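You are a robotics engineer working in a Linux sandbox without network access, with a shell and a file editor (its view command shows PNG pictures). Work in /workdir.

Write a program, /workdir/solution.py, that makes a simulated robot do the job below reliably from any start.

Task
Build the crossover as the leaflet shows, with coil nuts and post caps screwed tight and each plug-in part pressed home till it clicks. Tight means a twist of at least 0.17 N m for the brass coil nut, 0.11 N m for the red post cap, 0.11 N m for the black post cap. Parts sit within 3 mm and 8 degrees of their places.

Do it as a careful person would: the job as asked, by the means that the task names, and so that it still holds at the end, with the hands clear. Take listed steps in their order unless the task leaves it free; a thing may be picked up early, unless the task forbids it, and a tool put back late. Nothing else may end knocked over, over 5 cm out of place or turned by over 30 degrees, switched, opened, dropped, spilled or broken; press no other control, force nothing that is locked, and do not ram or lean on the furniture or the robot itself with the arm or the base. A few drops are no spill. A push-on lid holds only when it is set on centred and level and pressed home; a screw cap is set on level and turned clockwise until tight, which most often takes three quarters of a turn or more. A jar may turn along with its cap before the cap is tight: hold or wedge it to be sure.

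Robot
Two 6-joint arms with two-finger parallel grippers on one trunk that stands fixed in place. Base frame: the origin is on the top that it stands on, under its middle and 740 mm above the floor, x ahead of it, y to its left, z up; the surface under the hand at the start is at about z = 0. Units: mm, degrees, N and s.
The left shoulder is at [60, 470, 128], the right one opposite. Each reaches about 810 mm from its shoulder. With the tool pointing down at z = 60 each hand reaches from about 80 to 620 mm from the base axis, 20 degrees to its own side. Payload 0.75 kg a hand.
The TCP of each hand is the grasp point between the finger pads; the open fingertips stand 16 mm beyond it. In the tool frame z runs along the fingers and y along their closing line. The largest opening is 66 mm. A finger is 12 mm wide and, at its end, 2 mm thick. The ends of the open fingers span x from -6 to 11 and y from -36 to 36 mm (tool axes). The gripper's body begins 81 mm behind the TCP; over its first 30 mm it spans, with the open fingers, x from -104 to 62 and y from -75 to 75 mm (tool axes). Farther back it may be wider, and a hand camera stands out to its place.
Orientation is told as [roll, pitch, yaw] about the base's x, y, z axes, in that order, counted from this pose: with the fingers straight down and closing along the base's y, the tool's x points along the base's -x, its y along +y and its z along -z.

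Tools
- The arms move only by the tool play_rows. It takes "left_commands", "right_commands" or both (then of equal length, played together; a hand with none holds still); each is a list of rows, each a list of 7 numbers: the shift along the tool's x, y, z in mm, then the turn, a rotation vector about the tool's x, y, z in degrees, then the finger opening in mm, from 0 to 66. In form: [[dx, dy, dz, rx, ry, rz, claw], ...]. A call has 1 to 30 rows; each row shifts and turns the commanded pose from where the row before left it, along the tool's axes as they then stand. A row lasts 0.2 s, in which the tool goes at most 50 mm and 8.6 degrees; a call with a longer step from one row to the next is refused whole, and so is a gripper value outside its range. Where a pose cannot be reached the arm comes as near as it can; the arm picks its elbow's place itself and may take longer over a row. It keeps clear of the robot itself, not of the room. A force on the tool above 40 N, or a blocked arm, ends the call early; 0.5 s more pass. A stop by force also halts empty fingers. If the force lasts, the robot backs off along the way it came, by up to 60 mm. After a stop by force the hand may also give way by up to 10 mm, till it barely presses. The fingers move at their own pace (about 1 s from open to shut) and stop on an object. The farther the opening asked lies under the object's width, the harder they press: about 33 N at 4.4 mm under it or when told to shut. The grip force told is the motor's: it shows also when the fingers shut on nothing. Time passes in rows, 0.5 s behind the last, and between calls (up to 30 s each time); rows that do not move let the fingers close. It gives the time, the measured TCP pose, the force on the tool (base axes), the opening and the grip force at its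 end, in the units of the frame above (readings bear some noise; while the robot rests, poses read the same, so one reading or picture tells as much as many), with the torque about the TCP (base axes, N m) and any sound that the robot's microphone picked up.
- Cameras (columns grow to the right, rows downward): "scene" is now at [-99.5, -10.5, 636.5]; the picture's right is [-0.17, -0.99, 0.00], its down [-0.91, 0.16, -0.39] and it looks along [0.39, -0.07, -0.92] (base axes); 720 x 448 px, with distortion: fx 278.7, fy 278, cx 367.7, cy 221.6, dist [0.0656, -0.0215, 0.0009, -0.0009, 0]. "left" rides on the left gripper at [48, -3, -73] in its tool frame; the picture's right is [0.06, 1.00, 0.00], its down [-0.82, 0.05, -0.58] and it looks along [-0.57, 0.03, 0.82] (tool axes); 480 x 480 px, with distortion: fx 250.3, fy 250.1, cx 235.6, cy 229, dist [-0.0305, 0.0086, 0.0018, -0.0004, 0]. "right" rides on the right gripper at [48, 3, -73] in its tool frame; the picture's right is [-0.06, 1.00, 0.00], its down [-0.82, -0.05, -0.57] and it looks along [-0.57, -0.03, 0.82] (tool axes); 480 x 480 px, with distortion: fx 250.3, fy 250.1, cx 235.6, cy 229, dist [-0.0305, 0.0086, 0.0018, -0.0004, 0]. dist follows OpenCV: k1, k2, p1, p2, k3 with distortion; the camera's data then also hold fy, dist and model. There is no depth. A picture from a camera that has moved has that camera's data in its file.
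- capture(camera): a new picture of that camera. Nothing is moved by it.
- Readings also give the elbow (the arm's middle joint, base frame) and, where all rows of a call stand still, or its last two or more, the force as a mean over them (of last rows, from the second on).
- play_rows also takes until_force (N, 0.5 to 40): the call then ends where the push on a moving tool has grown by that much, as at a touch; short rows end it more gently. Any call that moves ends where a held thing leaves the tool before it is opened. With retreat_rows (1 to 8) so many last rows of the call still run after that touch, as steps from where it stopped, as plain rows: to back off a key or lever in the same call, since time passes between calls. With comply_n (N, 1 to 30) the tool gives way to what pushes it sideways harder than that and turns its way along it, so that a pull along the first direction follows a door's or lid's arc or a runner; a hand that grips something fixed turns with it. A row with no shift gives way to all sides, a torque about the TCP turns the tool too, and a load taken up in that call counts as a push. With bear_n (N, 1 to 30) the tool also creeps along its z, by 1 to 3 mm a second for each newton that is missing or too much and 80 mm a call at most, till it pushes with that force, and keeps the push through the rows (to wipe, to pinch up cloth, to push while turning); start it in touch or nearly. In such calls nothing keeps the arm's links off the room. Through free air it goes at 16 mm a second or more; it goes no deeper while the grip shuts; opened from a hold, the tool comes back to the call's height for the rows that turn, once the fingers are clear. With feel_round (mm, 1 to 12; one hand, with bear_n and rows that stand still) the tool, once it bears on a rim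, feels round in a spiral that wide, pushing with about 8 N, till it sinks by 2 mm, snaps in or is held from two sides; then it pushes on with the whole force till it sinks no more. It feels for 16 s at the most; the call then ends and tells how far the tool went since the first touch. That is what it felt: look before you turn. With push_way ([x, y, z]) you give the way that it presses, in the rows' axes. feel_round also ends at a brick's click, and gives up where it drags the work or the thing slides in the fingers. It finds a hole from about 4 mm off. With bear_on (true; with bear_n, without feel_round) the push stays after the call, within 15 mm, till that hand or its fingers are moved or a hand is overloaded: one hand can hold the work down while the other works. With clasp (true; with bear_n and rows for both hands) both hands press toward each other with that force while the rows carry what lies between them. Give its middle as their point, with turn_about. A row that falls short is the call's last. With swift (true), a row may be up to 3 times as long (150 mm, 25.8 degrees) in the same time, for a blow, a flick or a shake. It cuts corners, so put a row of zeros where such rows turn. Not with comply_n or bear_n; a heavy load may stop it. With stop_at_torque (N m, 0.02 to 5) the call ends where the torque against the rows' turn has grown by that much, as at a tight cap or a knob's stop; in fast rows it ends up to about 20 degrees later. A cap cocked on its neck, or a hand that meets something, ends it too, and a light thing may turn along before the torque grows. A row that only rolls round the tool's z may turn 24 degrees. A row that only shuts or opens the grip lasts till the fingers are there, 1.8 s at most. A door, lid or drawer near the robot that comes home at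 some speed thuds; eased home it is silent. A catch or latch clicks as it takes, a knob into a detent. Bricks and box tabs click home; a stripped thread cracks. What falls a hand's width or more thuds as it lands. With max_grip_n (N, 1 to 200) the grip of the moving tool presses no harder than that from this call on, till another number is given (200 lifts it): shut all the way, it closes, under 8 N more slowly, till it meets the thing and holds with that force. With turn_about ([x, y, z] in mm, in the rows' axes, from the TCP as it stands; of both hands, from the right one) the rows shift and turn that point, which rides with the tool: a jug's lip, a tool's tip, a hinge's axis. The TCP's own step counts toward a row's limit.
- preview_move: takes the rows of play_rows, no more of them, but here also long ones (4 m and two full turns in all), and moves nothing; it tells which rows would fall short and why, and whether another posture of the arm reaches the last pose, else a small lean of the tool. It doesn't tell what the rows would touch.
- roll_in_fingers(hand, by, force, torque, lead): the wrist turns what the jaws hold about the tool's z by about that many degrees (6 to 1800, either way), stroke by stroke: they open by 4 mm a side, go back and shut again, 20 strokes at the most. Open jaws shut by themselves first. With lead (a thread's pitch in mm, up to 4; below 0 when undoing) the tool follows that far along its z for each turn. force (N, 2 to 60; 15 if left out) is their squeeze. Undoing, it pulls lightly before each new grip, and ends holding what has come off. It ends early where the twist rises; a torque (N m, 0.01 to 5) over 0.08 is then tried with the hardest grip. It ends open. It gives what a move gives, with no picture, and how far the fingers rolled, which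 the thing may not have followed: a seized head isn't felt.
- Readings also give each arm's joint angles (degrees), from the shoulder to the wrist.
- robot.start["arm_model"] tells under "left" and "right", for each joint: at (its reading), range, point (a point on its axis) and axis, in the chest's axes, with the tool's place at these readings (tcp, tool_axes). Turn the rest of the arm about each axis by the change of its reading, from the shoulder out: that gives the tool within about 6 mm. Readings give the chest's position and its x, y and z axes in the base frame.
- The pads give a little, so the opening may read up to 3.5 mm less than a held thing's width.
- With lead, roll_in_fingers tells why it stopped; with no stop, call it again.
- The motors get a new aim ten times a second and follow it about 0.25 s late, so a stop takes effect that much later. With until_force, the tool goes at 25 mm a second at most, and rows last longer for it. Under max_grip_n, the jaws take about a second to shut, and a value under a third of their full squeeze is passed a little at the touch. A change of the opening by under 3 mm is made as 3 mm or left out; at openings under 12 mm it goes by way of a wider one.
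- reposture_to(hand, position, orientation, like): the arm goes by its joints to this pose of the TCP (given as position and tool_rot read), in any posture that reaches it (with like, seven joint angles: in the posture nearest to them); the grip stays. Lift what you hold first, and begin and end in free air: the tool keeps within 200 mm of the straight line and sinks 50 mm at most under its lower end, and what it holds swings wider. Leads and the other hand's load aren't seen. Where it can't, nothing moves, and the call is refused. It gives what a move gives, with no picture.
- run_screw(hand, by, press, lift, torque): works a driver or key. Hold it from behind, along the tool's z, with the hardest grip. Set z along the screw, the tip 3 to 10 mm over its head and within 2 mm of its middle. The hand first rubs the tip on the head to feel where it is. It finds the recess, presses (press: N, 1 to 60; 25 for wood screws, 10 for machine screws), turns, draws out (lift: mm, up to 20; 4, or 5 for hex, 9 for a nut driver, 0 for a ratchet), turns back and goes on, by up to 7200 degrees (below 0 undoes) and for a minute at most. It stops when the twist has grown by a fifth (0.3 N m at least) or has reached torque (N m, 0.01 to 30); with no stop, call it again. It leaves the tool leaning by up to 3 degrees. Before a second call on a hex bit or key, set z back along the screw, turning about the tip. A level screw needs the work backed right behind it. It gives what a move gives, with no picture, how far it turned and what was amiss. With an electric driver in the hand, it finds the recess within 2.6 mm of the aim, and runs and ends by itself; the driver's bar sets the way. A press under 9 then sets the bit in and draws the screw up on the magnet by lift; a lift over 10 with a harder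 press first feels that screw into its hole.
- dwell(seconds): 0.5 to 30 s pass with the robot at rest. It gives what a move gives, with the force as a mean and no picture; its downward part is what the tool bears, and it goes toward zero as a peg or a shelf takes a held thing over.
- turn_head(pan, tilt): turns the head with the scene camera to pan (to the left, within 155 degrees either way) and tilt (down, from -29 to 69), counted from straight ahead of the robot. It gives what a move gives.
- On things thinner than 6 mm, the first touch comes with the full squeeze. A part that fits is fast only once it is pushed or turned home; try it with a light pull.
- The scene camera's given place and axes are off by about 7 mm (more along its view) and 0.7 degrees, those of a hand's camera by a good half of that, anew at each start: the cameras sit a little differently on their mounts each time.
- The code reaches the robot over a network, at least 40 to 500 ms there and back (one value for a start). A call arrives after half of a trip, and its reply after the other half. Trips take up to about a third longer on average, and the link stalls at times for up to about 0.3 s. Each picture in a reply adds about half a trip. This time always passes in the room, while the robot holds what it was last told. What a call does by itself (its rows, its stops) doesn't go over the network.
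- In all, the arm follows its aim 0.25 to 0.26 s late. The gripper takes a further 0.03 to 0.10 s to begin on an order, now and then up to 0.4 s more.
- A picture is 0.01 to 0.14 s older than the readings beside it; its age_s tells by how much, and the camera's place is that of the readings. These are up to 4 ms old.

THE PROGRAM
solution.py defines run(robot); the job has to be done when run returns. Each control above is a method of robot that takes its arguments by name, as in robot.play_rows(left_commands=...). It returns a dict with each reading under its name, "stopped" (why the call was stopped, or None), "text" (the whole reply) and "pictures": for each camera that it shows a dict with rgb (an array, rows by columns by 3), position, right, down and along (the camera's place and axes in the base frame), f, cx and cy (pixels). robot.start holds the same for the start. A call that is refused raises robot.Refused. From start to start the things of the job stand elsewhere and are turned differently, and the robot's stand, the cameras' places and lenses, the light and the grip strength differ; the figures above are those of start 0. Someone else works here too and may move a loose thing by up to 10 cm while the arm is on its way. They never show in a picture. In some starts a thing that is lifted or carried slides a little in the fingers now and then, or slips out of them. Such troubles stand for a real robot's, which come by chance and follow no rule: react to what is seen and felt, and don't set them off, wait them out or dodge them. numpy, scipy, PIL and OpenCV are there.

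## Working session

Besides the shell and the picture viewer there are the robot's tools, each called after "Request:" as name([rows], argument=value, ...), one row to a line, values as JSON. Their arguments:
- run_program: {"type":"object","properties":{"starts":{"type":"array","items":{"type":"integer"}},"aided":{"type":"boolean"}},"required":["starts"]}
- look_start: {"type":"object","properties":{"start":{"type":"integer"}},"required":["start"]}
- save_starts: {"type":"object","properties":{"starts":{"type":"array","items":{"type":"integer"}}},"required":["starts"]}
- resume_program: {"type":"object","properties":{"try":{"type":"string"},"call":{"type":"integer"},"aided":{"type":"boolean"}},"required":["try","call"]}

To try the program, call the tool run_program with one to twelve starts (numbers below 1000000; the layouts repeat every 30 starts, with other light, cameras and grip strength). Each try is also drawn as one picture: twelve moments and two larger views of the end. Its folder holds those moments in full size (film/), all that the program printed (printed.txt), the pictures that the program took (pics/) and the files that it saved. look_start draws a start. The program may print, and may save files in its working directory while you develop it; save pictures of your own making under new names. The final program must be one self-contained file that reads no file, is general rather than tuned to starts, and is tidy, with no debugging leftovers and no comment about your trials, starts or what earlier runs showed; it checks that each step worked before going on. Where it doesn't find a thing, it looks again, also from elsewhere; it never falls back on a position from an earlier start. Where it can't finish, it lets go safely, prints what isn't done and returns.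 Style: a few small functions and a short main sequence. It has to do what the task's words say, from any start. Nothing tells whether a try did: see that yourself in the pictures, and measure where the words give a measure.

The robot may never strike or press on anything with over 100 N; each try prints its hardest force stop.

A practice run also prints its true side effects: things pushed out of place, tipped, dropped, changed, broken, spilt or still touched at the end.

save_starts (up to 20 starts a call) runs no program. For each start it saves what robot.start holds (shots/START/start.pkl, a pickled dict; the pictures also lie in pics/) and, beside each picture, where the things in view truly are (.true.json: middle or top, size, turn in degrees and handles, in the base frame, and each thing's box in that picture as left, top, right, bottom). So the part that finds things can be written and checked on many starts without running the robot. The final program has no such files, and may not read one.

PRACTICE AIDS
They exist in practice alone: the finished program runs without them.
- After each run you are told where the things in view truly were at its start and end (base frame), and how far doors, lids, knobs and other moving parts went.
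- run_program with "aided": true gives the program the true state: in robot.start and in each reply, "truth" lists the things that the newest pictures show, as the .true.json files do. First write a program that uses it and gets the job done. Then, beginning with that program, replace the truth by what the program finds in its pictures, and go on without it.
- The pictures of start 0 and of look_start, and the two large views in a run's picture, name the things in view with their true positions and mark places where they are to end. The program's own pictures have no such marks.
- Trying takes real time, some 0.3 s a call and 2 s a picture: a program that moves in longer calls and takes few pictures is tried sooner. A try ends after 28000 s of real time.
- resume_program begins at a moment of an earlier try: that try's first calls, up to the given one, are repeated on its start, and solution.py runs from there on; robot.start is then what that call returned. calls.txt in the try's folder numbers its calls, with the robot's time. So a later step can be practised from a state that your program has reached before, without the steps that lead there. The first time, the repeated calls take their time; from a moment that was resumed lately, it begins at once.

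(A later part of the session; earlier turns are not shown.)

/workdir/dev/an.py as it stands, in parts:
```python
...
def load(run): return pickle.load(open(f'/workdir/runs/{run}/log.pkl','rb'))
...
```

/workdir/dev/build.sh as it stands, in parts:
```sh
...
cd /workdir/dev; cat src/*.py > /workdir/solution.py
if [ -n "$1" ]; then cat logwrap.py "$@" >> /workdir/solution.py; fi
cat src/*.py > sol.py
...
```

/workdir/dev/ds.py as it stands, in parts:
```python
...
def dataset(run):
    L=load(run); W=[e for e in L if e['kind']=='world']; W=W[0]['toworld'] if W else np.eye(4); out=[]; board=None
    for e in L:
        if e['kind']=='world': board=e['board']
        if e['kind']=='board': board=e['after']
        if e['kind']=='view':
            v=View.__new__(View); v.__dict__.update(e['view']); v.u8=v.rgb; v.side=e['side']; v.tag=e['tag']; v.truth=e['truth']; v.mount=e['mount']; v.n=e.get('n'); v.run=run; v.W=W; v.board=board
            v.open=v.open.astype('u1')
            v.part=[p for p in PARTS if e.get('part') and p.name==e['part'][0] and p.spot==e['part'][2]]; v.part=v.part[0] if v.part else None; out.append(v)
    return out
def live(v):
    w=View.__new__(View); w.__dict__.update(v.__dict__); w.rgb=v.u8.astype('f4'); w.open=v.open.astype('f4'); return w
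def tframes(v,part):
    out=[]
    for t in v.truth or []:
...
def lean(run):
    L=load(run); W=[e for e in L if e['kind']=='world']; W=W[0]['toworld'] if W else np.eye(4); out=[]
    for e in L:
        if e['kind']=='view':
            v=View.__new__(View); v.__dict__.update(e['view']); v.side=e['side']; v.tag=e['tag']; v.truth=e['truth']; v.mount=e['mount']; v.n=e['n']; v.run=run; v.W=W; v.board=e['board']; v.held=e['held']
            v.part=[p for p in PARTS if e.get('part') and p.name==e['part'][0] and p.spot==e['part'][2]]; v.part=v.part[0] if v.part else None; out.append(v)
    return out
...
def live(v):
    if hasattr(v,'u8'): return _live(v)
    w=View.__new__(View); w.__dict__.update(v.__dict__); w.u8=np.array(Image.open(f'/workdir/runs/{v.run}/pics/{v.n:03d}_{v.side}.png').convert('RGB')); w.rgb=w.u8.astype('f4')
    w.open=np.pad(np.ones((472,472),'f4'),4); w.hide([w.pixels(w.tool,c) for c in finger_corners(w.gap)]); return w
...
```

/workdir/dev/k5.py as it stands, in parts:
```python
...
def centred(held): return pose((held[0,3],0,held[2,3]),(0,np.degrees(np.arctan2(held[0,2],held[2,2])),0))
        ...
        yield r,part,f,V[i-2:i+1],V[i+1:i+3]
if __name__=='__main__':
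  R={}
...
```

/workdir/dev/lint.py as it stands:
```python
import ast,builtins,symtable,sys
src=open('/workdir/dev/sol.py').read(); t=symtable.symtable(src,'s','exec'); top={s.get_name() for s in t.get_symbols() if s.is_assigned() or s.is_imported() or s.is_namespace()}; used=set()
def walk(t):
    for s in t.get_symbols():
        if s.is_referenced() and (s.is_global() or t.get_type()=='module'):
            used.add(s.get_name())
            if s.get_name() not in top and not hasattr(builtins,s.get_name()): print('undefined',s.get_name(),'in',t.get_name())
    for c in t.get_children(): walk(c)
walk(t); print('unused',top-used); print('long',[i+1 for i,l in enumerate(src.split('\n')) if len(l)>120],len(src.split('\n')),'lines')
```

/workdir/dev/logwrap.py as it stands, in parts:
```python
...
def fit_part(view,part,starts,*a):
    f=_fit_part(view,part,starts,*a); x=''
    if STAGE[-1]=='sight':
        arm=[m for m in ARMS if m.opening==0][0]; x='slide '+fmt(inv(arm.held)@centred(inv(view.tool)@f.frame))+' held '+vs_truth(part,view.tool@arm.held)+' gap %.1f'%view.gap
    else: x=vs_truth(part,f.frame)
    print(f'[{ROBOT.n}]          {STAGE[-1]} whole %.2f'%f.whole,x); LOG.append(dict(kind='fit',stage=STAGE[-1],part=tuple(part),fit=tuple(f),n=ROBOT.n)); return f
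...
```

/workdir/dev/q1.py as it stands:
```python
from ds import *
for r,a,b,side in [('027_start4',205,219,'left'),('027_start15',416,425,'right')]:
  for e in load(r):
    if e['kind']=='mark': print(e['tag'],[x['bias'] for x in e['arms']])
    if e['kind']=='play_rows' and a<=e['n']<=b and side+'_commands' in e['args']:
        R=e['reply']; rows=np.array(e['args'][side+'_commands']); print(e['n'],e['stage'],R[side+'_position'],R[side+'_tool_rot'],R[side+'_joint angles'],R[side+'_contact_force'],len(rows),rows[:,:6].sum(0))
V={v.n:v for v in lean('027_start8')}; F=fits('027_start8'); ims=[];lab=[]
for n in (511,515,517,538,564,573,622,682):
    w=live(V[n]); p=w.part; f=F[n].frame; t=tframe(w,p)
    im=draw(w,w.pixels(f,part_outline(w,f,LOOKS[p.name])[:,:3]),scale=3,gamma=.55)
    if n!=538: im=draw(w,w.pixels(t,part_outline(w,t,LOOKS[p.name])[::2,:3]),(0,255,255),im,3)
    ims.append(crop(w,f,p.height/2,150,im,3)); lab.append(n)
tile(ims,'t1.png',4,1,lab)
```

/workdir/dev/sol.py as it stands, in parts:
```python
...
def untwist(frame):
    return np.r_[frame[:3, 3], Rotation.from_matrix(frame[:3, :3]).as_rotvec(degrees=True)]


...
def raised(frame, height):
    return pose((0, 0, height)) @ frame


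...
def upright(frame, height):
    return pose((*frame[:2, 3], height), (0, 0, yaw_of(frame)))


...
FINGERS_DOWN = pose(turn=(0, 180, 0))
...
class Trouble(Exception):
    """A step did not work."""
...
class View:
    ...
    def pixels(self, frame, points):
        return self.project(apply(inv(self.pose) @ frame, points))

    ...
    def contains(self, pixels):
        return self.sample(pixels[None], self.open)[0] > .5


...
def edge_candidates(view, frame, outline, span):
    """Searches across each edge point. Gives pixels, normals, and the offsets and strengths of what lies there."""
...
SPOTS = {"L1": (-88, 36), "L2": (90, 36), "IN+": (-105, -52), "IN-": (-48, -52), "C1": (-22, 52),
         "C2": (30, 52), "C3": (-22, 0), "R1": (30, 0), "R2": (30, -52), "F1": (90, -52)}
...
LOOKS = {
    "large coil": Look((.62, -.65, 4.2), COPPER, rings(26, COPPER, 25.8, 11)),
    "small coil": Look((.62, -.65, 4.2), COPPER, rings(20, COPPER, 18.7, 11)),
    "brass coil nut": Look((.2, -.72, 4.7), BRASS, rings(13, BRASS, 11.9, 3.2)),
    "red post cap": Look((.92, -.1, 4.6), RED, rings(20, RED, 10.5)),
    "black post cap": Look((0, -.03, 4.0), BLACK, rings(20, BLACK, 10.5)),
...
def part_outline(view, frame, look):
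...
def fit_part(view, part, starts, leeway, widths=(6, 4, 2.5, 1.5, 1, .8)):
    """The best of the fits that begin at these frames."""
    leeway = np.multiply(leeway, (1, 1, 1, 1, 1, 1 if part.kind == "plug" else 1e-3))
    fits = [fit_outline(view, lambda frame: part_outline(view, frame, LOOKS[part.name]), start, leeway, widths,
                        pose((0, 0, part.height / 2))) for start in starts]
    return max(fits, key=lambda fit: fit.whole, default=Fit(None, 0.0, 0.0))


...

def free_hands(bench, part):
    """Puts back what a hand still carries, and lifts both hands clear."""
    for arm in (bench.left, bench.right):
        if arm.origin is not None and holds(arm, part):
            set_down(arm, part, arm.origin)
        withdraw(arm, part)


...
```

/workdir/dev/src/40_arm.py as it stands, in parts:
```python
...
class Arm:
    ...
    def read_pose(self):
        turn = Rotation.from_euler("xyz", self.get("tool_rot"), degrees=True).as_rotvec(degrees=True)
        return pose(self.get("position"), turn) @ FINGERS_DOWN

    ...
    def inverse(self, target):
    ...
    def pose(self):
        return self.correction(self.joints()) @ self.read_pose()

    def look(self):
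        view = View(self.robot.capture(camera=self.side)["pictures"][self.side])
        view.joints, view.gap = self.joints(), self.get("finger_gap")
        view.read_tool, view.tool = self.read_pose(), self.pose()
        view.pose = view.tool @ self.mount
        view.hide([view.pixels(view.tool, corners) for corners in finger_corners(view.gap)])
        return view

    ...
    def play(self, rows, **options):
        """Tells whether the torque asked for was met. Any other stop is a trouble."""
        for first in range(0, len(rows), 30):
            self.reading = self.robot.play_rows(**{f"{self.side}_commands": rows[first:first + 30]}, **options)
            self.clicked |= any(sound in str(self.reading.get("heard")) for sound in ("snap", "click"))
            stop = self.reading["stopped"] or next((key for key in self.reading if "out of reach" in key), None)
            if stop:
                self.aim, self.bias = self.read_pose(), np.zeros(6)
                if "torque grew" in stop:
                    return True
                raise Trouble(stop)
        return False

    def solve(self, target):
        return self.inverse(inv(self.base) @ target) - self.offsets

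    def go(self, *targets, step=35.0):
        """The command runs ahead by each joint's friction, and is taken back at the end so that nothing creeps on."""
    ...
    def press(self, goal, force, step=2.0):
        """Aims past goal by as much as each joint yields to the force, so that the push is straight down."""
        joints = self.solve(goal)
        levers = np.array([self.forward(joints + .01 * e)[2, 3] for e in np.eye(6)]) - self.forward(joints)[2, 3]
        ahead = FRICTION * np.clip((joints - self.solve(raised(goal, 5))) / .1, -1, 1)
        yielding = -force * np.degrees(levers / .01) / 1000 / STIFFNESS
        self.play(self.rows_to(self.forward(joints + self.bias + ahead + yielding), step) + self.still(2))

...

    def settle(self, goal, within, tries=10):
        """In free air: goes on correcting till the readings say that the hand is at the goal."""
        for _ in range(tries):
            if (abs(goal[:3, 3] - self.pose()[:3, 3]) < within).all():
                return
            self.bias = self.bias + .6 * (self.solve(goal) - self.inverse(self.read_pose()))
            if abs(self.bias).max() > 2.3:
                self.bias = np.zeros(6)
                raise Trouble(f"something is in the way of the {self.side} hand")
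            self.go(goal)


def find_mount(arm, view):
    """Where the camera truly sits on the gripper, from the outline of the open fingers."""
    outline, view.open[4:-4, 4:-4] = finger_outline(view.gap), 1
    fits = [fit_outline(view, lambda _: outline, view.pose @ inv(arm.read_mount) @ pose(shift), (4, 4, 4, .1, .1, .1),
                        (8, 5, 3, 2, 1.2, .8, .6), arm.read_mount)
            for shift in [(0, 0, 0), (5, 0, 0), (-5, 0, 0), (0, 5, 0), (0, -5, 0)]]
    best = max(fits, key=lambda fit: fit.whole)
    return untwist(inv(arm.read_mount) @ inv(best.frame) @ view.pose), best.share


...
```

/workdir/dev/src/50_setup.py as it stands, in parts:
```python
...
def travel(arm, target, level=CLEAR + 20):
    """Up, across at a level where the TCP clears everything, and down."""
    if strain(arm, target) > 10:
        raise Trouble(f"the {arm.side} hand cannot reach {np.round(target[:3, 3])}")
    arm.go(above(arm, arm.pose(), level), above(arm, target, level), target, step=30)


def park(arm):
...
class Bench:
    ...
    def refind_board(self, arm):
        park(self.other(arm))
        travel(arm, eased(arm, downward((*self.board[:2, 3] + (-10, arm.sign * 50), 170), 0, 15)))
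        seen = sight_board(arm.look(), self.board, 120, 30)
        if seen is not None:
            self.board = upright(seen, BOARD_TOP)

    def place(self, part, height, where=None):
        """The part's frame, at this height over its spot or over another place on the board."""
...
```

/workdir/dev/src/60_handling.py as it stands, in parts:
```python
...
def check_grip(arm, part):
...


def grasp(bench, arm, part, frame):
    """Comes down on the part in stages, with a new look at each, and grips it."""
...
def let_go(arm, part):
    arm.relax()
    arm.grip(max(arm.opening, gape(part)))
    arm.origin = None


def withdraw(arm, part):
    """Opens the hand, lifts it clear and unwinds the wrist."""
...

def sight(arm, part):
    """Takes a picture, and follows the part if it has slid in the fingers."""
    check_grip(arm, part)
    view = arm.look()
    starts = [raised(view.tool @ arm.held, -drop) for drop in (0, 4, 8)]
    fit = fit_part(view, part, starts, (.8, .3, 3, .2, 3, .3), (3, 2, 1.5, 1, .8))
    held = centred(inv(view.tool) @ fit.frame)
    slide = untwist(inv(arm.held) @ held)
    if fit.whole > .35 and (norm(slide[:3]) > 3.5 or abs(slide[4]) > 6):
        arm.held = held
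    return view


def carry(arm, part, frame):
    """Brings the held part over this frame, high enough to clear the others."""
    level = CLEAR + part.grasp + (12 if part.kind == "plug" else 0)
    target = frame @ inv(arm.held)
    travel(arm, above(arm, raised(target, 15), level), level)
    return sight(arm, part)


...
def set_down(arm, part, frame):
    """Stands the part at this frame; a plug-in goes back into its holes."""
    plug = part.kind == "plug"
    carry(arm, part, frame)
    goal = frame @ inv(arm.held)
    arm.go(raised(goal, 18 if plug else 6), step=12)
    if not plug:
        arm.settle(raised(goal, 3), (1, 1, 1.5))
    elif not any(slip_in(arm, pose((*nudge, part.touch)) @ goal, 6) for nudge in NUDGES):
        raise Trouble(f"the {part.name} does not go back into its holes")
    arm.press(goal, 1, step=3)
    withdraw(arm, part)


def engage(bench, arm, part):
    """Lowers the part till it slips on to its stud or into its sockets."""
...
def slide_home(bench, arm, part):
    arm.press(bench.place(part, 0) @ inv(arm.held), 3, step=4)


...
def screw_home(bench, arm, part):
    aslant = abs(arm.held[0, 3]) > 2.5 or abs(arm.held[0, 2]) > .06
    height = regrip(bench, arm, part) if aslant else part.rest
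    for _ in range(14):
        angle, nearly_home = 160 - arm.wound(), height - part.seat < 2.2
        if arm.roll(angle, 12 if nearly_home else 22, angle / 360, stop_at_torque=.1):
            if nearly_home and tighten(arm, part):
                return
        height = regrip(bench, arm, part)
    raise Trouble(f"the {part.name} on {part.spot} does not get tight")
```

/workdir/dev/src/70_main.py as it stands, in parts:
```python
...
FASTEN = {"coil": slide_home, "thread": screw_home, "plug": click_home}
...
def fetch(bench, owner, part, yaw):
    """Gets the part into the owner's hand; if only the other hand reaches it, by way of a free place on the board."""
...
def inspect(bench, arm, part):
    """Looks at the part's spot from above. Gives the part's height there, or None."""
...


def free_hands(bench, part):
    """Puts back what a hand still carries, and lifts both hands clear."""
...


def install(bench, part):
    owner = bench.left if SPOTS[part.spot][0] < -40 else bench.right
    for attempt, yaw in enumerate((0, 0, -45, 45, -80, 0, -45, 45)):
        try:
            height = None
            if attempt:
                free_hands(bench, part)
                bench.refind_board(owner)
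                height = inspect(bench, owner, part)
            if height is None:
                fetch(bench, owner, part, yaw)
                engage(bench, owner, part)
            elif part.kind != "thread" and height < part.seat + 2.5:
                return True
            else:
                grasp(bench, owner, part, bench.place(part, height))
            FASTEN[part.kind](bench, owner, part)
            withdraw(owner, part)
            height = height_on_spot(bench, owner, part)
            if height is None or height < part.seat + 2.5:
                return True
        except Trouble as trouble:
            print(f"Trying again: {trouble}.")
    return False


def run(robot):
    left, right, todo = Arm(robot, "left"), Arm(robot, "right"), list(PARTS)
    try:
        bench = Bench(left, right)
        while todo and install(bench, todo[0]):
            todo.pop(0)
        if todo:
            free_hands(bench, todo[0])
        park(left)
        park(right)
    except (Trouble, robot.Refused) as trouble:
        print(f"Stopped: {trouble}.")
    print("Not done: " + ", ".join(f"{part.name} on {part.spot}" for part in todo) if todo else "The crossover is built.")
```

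View /workdir/pics/t1.png

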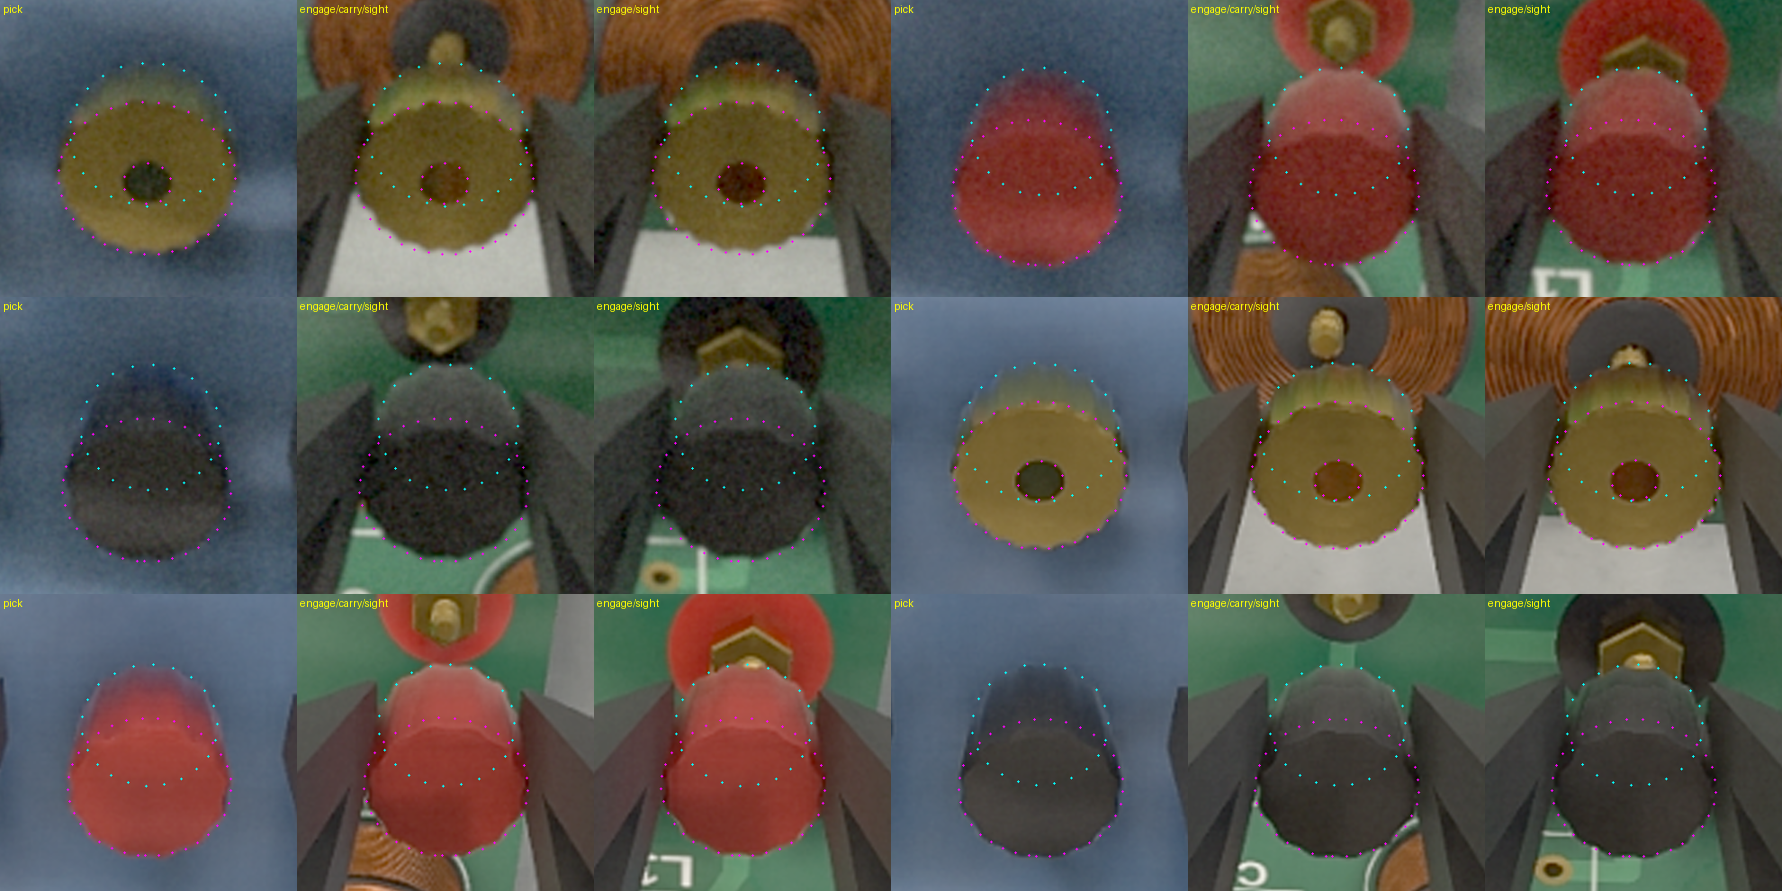

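```bash
cd /workdir/runs; ls 027_start8/pics | grep png | tr '\n' ' '; echo; ls 027_start9/pics | grep png | wc -l;  ls 025_start3/pics | grep png | wc -l; ls 027_start9/pics | tail -3; grep -c capture 027_start8/calls.txt; ls -la 027_start8
```

```text
000_left.png 000_right.png 000_scene.png 004_left.png 006_left.png 009_left.png 011_left.png 014_left.png 016_left.png 019_left.png 023_right.png 025_right.png 028_right.png 030_right.png 033_right.png 035_right.png 039_left.png 042_left.png 044_left.png 047_left.png 052_left.png 054_left.png 073_left.png 076_left.png 078_left.png 082_left.png 087_left.png 092_left.png 104_right.png 106_right.png 113_right.png 118_right.png 120_right.png 136_right.png 140_left.png 142_left.png 144_left.png 148_left.png 152_left.png 155_left.png 168_left.png 181_left.png 190_left.png 196_left.png 203_left.png 211_left.png 218_left.png 238_left.png 240_left.png 243_left.png 245_left.png 248_left.png 252_left.png 272_right.png 274_right.png 283_right.png 287_right.png 289_right.png 298_right.png 304_right.png 311_right.png 317_right.png 326_right.png 336_right.png 343_right.png 365_right.png 368_left.png 370_left.png 374_left.png 377_left.png 381_left.png 383_left.png 393_left.png 401_left.png 410_left.png 422_left.png 424_left.png 426_left.png 430_left.png 434_left.png 438_left.png 440_left.png 457_left.png 463_left.png 470_left.png 483_left.png 486_right.png 488_right.png 491_right.png 496_right.png 501_right.png 503_right.png 520_right.png 523_right.png 525_right.png 528_right.png 531_right.png 535_right.png 537_right.png 547_right.png 556_right.png 558_right.png 560_right.png 563_right.png 566_right.png 570_right.png 572_right.png 577_right.png 592_right.png 594_right.png 596_right.png 598_right.png 600_right.png 602_right.png 607_right.png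 609_right.png 621_right.png 628_right.png 630_right.png 632_right.png 635_right.png 637_right.png 645_right.png 647_right.png 649_right.png 651_right.png 654_right.png 662_right.png 664_right.png 666_right.png 668_right.png 671_right.png 679_right.png 681_right.png 683_right.png 685_right.png 687_right.png 691_right.png 695_right.png 697_right.png 714_right.png 716_right.png 718_right.png 721_right.png 725_right.png 729_right.png 731_right.png 743_right.png 750_right.png 752_right.png 754_right.png 756_right.png 759_right.png 773_right.png 775_right.png 777_right.png 781_right.png 783_right.png 797_right.png 799_right.png 801_right.png 803_right.png 807_right.png 823_right.png 825_right.png 827_right.png 829_right.png 832_right.png 846_right.png 848_right.png 850_right.png 853_right.png 857_right.png 872_right.png 874_right.png 876_right.png 878_right.png 880_right.png 894_right.png 896_right.png 898_right.png 900_right.png 904_right.png 
138
122
660_right.png
676_right.json
676_right.png
180
total 3184
drwxr-xr-x  4 agent agent    4096 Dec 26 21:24 .
drwxr-xr-x 41 agent agent    4096 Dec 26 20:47 ..
-rw-r--r--  1 agent agent   18561 Jan  1  1970 calls.txt
drwxr-xr-x  2 agent agent    4096 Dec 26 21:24 film
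-rw-r--r--  1 agent agent 1352195 Jan  1  1970 film.png
-rw-r--r--  1 agent agent 1756822 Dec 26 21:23 log.pkl
drwxr-xr-x  2 agent agent   20480 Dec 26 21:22 pics
-rw-r--r--  1 agent agent   32761 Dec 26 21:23 printed.txt
-rw-r--r--  1 agent agent   49756 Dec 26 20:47 solution.py
```

```bash
cd /workdir/dev; python3 - <<'E'
s=open('ds.py').read()
s=s.replace("""out.append(v)
    return out
_live=live""","""out.append(v)
    P=sorted(glob.glob(f'/workdir/runs/{run}/pics/*.png'),key=lambda p:int(p.split('/')[-1].split('_')[0]))[3:]
    assert len(P)==len(out),(len(P),len(out))
    for v,p in zip(out,P): v.png=p
    return out
_live=live""").replace("f'/workdir/runs/{v.run}/pics/{v.n:03d}_{v.side}.png'","v.png")
open('ds.py','w').write(s)
E
python3 q1.py >/dev/null && echo ok
```

```text
ok
```

View /workdir/pics/t1.png

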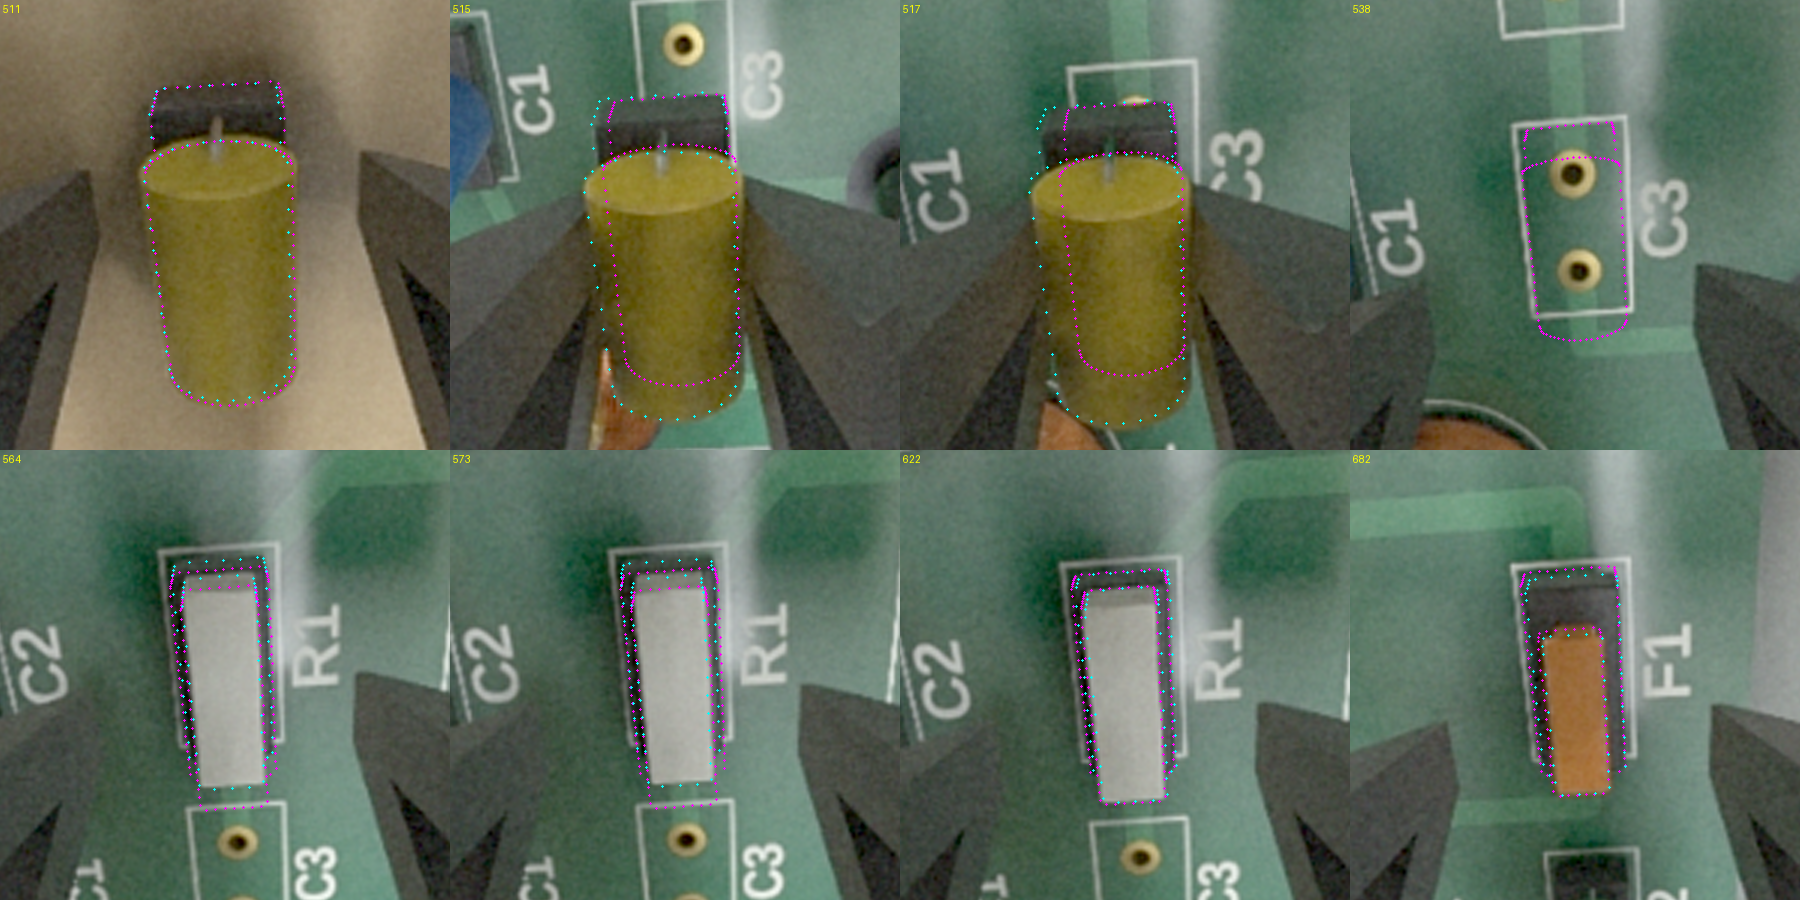

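```bash
cd /workdir/dev; grep -h "sight whole" ../runs/027_*/printed.txt | grep -oP "held err \[.*?\]" | tr -d '[]' | awk '{if ($3^2+$4^2+$5^2>9) print}' | head; cat > k10.py <<'E'
from ds import *
import k5
def contrast(view,frame,part):
    o=part_outline(view,frame,LOOKS[part.name]); o=o[view.contains(view.pixels(frame,o[:,:3]))]
    at,normal,offset,strength=edge_candidates(view,frame,o,2)
    raw=np.sqrt(.01*strength/(1-strength+1e-9))*np.exp(-.5*(offset/.8)**2)
    return raw.max(1)
def allcases():
    import sol
    for r,part,f,P,S in old():
        v=P[-1]; fr=upright(fit_part(live(v),part,[f],(4,4,.3,.2,.2,5)).frame,f[2,3])
        if part.kind!='plug': fr[:3,:3]=(v.tool@FINGERS_DOWN)[:3,:3]
        for u in S: yield u,centred(inv(v.tool)@fr)
    for r in ['027_start4','027_start8','027_start9','027_start15']:
        V=lean(r)
        for a,b in zip(V,V[1:]):
            if 'sight' in b.tag and 'sight' not in a.tag: held=b.held
            if 'sight' in b.tag and 'free_hands' not in b.tag: yield b,held
old=k5.cases
if __name__=='__main__':
  R=[]
  for u,held in allcases():
    w=live(u); part=u.part; H=[]
    for z in (-8,-4,0,4,8,12):
        f=fit_part(w,part,[raised(u.tool@held,-z)],(.8,.3,3,.2,3,.3),(3,2,1.5,1,.8)); c=contrast(w,f.frame,part)
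        H.append((z,f.whole,f.share,np.minimum(c,.5).mean(),np.sqrt(c).mean(),*untwist(inv(held)@centred(inv(u.tool)@f.frame))[[0,2,4]]))
    S=[]
    for d in (0,3,6):
        f=fit_part(w,part,[raised(u.tool@held,d)],(.4,.4,.2,.1,.2,.2),(1.5,1,.8)); c=contrast(w,f.frame,part); S.append((d,f.whole,f.share,np.minimum(c,.5).mean(),np.sqrt(c).mean()))
    R.append((part.name,u.run,u.n,np.array(H),np.array(S)))
  pickle.dump(R,open('k10.pkl','wb'))
E
python3 k10.py; cat > k11.py <<'E'
import pickle,numpy as np
np.set_printoptions(precision=2,suppress=True,linewidth=170)
R=pickle.load(open('k10.pkl','rb'))
for name in dict.fromkeys(r[0] for r in R):
    print(name,sum(r[0]==name for r in R))
    for k,lab in ((1,'whole'),(2,'share'),(3,'clip'),(4,'sqrt')):
        A=[]
        for n,run,c,H,S in R:
            if n!=name: continue
            b=H[np.argmax(H[:,k])]; A.append((np.hypot(b[5],b[6]),abs(b[7]),*(b[k]/S[:,k])))
        A=np.array(A); print('   %5s'%lab,'err',np.percentile(A[:,0],[50,90,100]),'pitch %.1f'%A[:,1].max(),'ratio0',np.percentile(A[:,2],[50,100]),'ratio3',np.percentile(A[:,3],[0,50]),'ratio6',np.percentile(A[:,4],[0,50]))
E
python3 k11.py
```

```text
held err  -0.2   2.6 -10.6
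held err  -0.5   5.4 -13. 
large coil 20
   whole err [0.43 0.89 1.09] pitch 1.4 ratio0 [1.01 1.01] ratio3 [2.22 2.58] ratio6 [2.21 2.74]
   share err [0.43 0.89 1.09] pitch 1.4 ratio0 [1.   1.01] ratio3 [2.2  2.54] ratio6 [2.16 2.66]
    clip err [0.45 0.93 1.09] pitch 1.4 ratio0 [1.01 1.03] ratio3 [2.36 5.39] ratio6 [5.73 6.31]
    sqrt err [0.45 0.93 1.09] pitch 1.4 ratio0 [1.01 1.02] ratio3 [2.12 3.4 ] ratio6 [3.29 3.9 ]
small coil 34
   whole err [1.13 1.5  2.63] pitch 2.2 ratio0 [1.01 1.05] ratio3 [1.03 2.28] ratio6 [2.04 2.69]
   share err [1.13 1.5  2.63] pitch 2.2 ratio0 [1.01 1.02] ratio3 [1.02 2.23] ratio6 [1.97 2.58]
    clip err [1.14 1.5  2.81] pitch 2.2 ratio0 [1.03 1.1 ] ratio3 [1.07 4.53] ratio6 [4.74 7.5 ]
    sqrt err [1.13 1.5  2.63] pitch 2.2 ratio0 [1.02 1.05] ratio3 [1.04 3.05] ratio6 [2.93 3.99]
brass coil nut 49
   whole err [ 1.35  2.55 12.92] pitch 11.1 ratio0 [1.13 2.49] ratio3 [1.15 1.81] ratio6 [1.64 4.11]
   share err [1.3  2.46 3.38] pitch 11.1 ratio0 [1.11 2.5 ] ratio3 [1.09 1.72] ratio6 [1.62 4.06]
    clip err [ 1.59  2.86 12.92] pitch 9.8 ratio0 [1.09 1.83] ratio3 [0.95 1.74] ratio6 [1.36 7.36]
    sqrt err [ 1.28  2.58 12.92] pitch 9.0 ratio0 [1.09 1.91] ratio3 [0.99 1.55] ratio6 [1.41 3.98]
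red post cap 18
   whole err [0.82 1.87 2.03] pitch 4.6 ratio0 [1.19 1.41] ratio3 [1.33 2.36] ratio6 [2.34 3.27]
   share err [1.34 2.24 4.54] pitch 11.0 ratio0 [1.14 1.35] ratio3 [1.14 2.2 ] ratio6 [2.39 3.1 ]
    clip err [1.6  3.03 4.54] pitch 11.0 ratio0 [1.1  1.33] ratio3 [1.08 3.76] ratio6 [ 6.2  11.37]
    sqrt err [1.44 2.89 4.54] pitch 11.5 ratio0 [1.14 1.21] ratio3 [1.1  2.89] ratio6 [3.49 4.88]
black post cap 18
   whole err [1.07 1.54 1.56] pitch 4.5 ratio0 [1.19 1.53] ratio3 [1.32 1.78] ratio6 [1.38 2.26]
   share err [1.15 3.43 4.88] pitch 15.9 ratio0 [1.16 1.46] ratio3 [1.36 1.7 ] ratio6 [1.48 2.23]
    clip err [1.17 2.28 3.45] pitch 10.2 ratio0 [1.15 1.57] ratio3 [1.73 2.98] ratio6 [3.13 6.76]
    sqrt err [1.28 3.43 4.88] pitch 15.9 ratio0 [1.15 1.48] ratio3 [1.49 2.55] ratio6 [2.11 4.21]
blue plug-in capacitor 14
   whole err [0.55 1.16 1.53] pitch 0.5 ratio0 [1.01 1.05] ratio3 [1.05 2.09] ratio6 [1.79 2.4 ]
   share err [0.55 1.16 1.53] pitch 0.5 ratio0 [1.02 1.06] ratio3 [1.04 2.05] ratio6 [1.83 2.44]
    clip err [0.55 1.16 1.53] pitch 0.5 ratio0 [1.05 1.11] ratio3 [1.01 2.42] ratio6 [2.5  3.55]
    sqrt err [0.55 1.16 1.53] pitch 0.5 ratio0 [1.04 1.07] ratio3 [1.03 2.1 ] ratio6 [2.07 2.74]
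red capacitor 17
   whole err [0.56 1.95 2.15] pitch 3.1 ratio0 [1.05 1.35] ratio3 [1.01 1.36] ratio6 [1.5  1.94]
   share err [0.56 1.95 2.15] pitch 3.1 ratio0 [1.04 1.3 ] ratio3 [1.01 1.33] ratio6 [1.48 1.72]
    clip err [0.63 1.95 2.13] pitch 3.3 ratio0 [1.07 1.52] ratio3 [1.08 1.45] ratio6 [1.56 2.03]
    sqrt err [0.58 1.95 2.13] pitch 3.1 ratio0 [1.05 1.42] ratio3 [1.06 1.41] ratio6 [1.48 1.86]
yellow capacitor 14
   whole err [0.69 1.42 8.57] pitch 2.2 ratio0 [1.02 1.06] ratio3 [0.98 1.44] ratio6 [1.72 2.06]
   share err [0.69 1.42 1.99] pitch 1.8 ratio0 [1.01 1.05] ratio3 [1.  1.4] ratio6 [1.55 1.98]
    clip err [0.68 1.89 5.09] pitch 12.7 ratio0 [1.03 1.14] ratio3 [1.04 1.43] ratio6 [2.05 2.97]
    sqrt err [0.68 1.89 5.09] pitch 12.7 ratio0 [1.02 1.1 ] ratio3 [1.04 1.32] ratio6 [1.63 2.39]
white resistor 16
   whole err [0.53 1.19 1.43] pitch 2.4 ratio0 [1.01 1.06] ratio3 [1.02 1.13] ratio6 [1.25 1.54]
   share err [0.57 1.19 1.43] pitch 2.4 ratio0 [1.01 1.05] ratio3 [1.02 1.1 ] ratio6 [1.21 1.44]
    clip err [0.53 1.19 1.33] pitch 2.4 ratio0 [1.   1.03] ratio3 [1.03 1.12] ratio6 [1.36 1.67]
    sqrt err [0.53 1.2  1.33] pitch 2.4 ratio0 [1.01 1.03] ratio3 [1.04 1.15] ratio6 [1.41 1.68]
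green resistor 16
   whole err [0.91 1.77 3.81] pitch 5.2 ratio0 [1.04 1.09] ratio3 [1.02 1.41] ratio6 [1.5  1.95]
   share err [0.91 1.77 3.81] pitch 5.2 ratio0 [1.03 1.08] ratio3 [1.02 1.36] ratio6 [1.46 1.88]
    clip err [0.85 1.5  1.98] pitch 3.6 ratio0 [1.05 1.23] ratio3 [1.02 1.33] ratio6 [1.44 2.09]
    sqrt err [0.87 1.5  1.86] pitch 3.6 ratio0 [1.04 1.14] ratio3 [1.02 1.31] ratio6 [1.43 1.85]
orange fuse 17
   whole err [1.24 2.26 2.44] pitch 5.8 ratio0 [1.02 1.07] ratio3 [1.03 1.22] ratio6 [1.17 1.44]
   share err [1.24 2.26 2.44] pitch 5.8 ratio0 [1.02 1.08] ratio3 [1.01 1.19] ratio6 [1.16 1.39]
    clip err [1.24 2.26 2.34] pitch 5.8 ratio0 [1.04 1.08] ratio3 [1.02 1.32] ratio6 [1.12 1.75]
    sqrt err [1.32 2.26 2.34] pitch 5.8 ratio0 [1.02 1.07] ratio3 [1.01 1.23] ratio6 [1.17 1.62]
```

```bash
cd /workdir/dev; python3 - <<'E'
def sub(p,a,b):
    s=open(p).read(); assert a in s,(p,a); open(p,'w').write(s.replace(a,b))
p='src/40_arm.py'
s=open(p).read()
s=s[:s.index('    def settle(')]+'''    def settle(self, goal, within, tries=10):
        """In free air: goes on correcting till the readings say that the hand is at the goal."""
        for done in range(tries):
            error = self.pose()[:3, 3] - goal[:3, 3]
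            if (abs(error) < within).all():
                return
            if error[2] > max(4, 10 - 2 * done):
                raise Trouble(f"something is under the {self.side} hand")
            self.bias = self.bias + .6 * (self.solve(goal) - self.inverse(self.read_pose()))
            self.go(goal)


'''+s[s.index('def find_mount('):]
open(p,'w').write(s)
sub(p,'''                self.aim, self.bias = self.read_pose(), np.zeros(6)
''','''                self.catch_up()
''')
sub(p,'''    def solve(self''','''    def catch_up(self):
        """Takes the hand to be commanded to where it is."""
        self.aim, self.bias = self.read_pose(), np.zeros(6)

    def solve(self''')
sub('src/50_setup.py','''target, step=30)
''','''target, step=30)
    arm.catch_up()
''')
p='src/60_handling.py'
s=open(p).read()
s=s[:s.index('def sight(')]+'''def follow_slide(view, part, held):
    """The part's pose in the hand: as before, unless it is clearly seen to have slid."""
    frame = view.tool @ held
    stayed = fit_part(view, part, [frame], (.4, .4, .2, .1, .2, .2), (1.5, 1, .8))
    slid = fit_part(view, part, [raised(frame, -drop) for drop in (0, 4, 8)], (.8, .3, 3, .2, 3, .3), (3, 2, 1.5, 1, .8))
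    seen = centred(inv(view.tool) @ slid.frame)
    change = untwist(inv(held) @ seen)
    clearly = slid.whole > max(.4, 1.2 * stayed.whole) and (norm(change[:3]) > 3.5 or abs(change[4]) > 10)
    return seen if clearly else held


def sight(arm, part):
    check_grip(arm, part)
    view = arm.look()
    arm.held = follow_slide(view, part, arm.held)
    return view


'''+s[s.index('def carry('):]
open(p,'w').write(s)
sub(p,'''    arm.press(goal, 1, step=3)
    withdraw(arm, part)
''','''    for depth in range(0, 16, 4):
        arm.press(raised(goal, -depth), 2, step=3)
        if arm.pose()[2, 3] > goal[2, 3] - depth - 1:
            break
    withdraw(arm, part)
''')
sub(p,'''            arm.origin = None
            return
''','''            return
''')
sub(p,'''    arm.press(bench.place(part, 0) @ inv(arm.held), 3, step=4)
''','''    goal = bench.place(part, 0) @ inv(arm.held)
    arm.press(goal, 3, step=4)
    if arm.pose()[2, 3] > goal[2, 3] + 5:
        raise Trouble(f"the {part.name} sticks on its stud")
''')
sub(p,'''    aslant = abs(''','''    arm.origin = None
    aslant = abs(''')
p='src/70_main.py'
s=open(p).read()
s=s[:s.index('def install(')]+'''def install(bench, part):
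    """Tells whether the part has been put on its spot and made fast."""
    owner = bench.left if SPOTS[part.spot][0] < -40 else bench.right
    for attempt, yaw in enumerate((0, 0, -45, 45, -80, 0, -45, 45)):
        try:
            height = None
            if attempt:
                free_hands(bench, part)
                bench.refind_board(owner)
                height = inspect(bench, owner, part) if part.kind == "thread" else None
            if height is None:
                fetch(bench, owner, part, yaw)
                engage(bench, owner, part)
            else:
                grasp(bench, owner, part, bench.place(part, height))
            FASTEN[part.kind](bench, owner, part)
        except Trouble as trouble:
            print(f"A step went wrong: {trouble}.")
        else:
            withdraw(owner, part)
            return True
    free_hands(bench, part)
    return False


'''+s[s.index('def run('):]
s=s.replace('''        if todo:
            free_hands(bench, todo[0])
''','')
open(p,'w').write(s)
sub('logwrap.py',"if STAGE[-1]=='sight':","if STAGE[-1]=='sight' and len(starts)==1: x='stay'\n    elif STAGE[-1]=='sight':")
E
./build.sh xnone.py; python3 lint.py; cat > k12.py <<'E'
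from k10 import *
R={}
for u,held in allcases():
    w=live(u); row=[]
    for d in (0,4,6,8):
        h=pose((0,0,-d))@held; g=follow_slide(w,u.part,h); e=untwist(inv(held)@g); row+=[g is not h,norm(e[:3]) if g is not h else 0,abs(e[4])]
    R.setdefault(u.part.name,[]).append(row)
    if row[0]: print('false',u.run,u.n,u.part.name,row[:3])
for k,a in R.items():
    a=np.array(a,float); print('%-24s'%k,len(a),*['| %.2f err %.1f pitch %.0f'%(a[:,3*j].mean(),a[:,3*j+1].max(),a[:,3*j+2].max()) for j in range(4)])
E
python3 k12.py; grep -h -B1 "set_down\|install.*coil/" ../runs/027*/printed.txt | grep press; grep -h -A3 "engage.*coil/" ../runs/027*/printed.txt | grep press; grep -h "slip_in" ../runs/027*/printed.txt | awk '{print $NF}' | sort | uniq -c
```

```text
unused {'run'}
long [772, 967] 968 lines
large coil               20 | 0.00 err 0.0 pitch 0 | 1.00 err 1.1 pitch 1 | 1.00 err 1.1 pitch 1 | 1.00 err 1.1 pitch 1
small coil               34 | 0.00 err 0.0 pitch 0 | 0.91 err 2.8 pitch 2 | 1.00 err 2.7 pitch 2 | 1.00 err 2.7 pitch 2
brass coil nut           49 | 0.00 err 0.0 pitch 0 | 0.78 err 2.9 pitch 9 | 0.94 err 3.1 pitch 9 | 0.96 err 3.4 pitch 9
red post cap             18 | 0.00 err 0.0 pitch 0 | 1.00 err 1.9 pitch 5 | 1.00 err 1.9 pitch 5 | 1.00 err 1.8 pitch 5
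black post cap           18 | 0.00 err 0.0 pitch 0 | 1.00 err 1.6 pitch 4 | 1.00 err 1.6 pitch 4 | 0.94 err 1.6 pitch 4
blue plug-in capacitor   14 | 0.00 err 0.0 pitch 0 | 0.86 err 0.8 pitch 1 | 1.00 err 1.5 pitch 1 | 1.00 err 1.5 pitch 1
red capacitor            17 | 0.00 err 0.0 pitch 0 | 0.71 err 2.1 pitch 3 | 1.00 err 2.1 pitch 3 | 1.00 err 2.2 pitch 3
yellow capacitor         14 | 0.00 err 0.0 pitch 0 | 0.64 err 0.9 pitch 2 | 1.00 err 2.0 pitch 2 | 1.00 err 2.0 pitch 2
white resistor           16 | 0.00 err 0.0 pitch 0 | 0.62 err 1.1 pitch 2 | 1.00 err 1.4 pitch 2 | 1.00 err 1.4 pitch 2
green resistor           16 | 0.00 err 0.0 pitch 0 | 0.75 err 2.0 pitch 4 | 1.00 err 1.9 pitch 4 | 1.00 err 1.8 pitch 4
orange fuse              17 | 0.00 err 0.0 pitch 0 | 0.65 err 2.2 pitch 6 | 1.00 err 2.2 pitch 6 | 1.00 err 2.4 pitch 6
[74]        press 1 off [-0.54  0.42 -0.67] F [0.6, -0.7, 9.2]
[202]        press 1 off [ 0.64 -0.25  1.21] F [0.1, 0.3, 10.8]
[97]        press 1 off [-0.09  0.29 -1.31] F [-1.3, -0.1, 10.9]
[76]        press 1 off [ 0.58 -0.29 -1.02] F [0.1, -1.6, 9.9]
[226]        press 1 off [ 0.53  0.4  -0.61] F [0.2, -0.9, 0.5]
[528]        press 1 off [-1.71 -0.67 -1.16] F [1.0, 0.4, 2.1]
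[86]        press 1 off [ 0.53 -0.1  -0.69] F [0.1, -0.3, 8.2]
[209]        press 1 off [-0.94  0.18  0.53] F [-2.0, 2.7, 4.6]
[51]        press 3 off [ 0.42  0.62 -0.58] F [0.5, -2.2, -0.5]
[100]        press 3 off [-0.49 -0.42 -0.14] F [0.2, 0.6, 14.7]
[55]        press 3 off [ 0.28  0.46 -1.41] F [-1.3, 0.2, 13.7]
[127]        press 3 off [-0.4  -0.7   1.51] F [0.0, -1.2, 9.2]
[54]        press 3 off [0.15 0.75 1.5 ] F [1.4, -1.2, 0.0]
[106]        press 3 off [ 0.17 -0.84  1.68] F [2.3, 2.3, 2.0]
[51]        press 3 off [-0.09  0.5  -1.09] F [2.3, -1.5, 10.5]
[107]        press 3 off [ 0.06 -0.17 -0.03] F [0.5, 0.6, 14.6]
      2 False
     33 True
```

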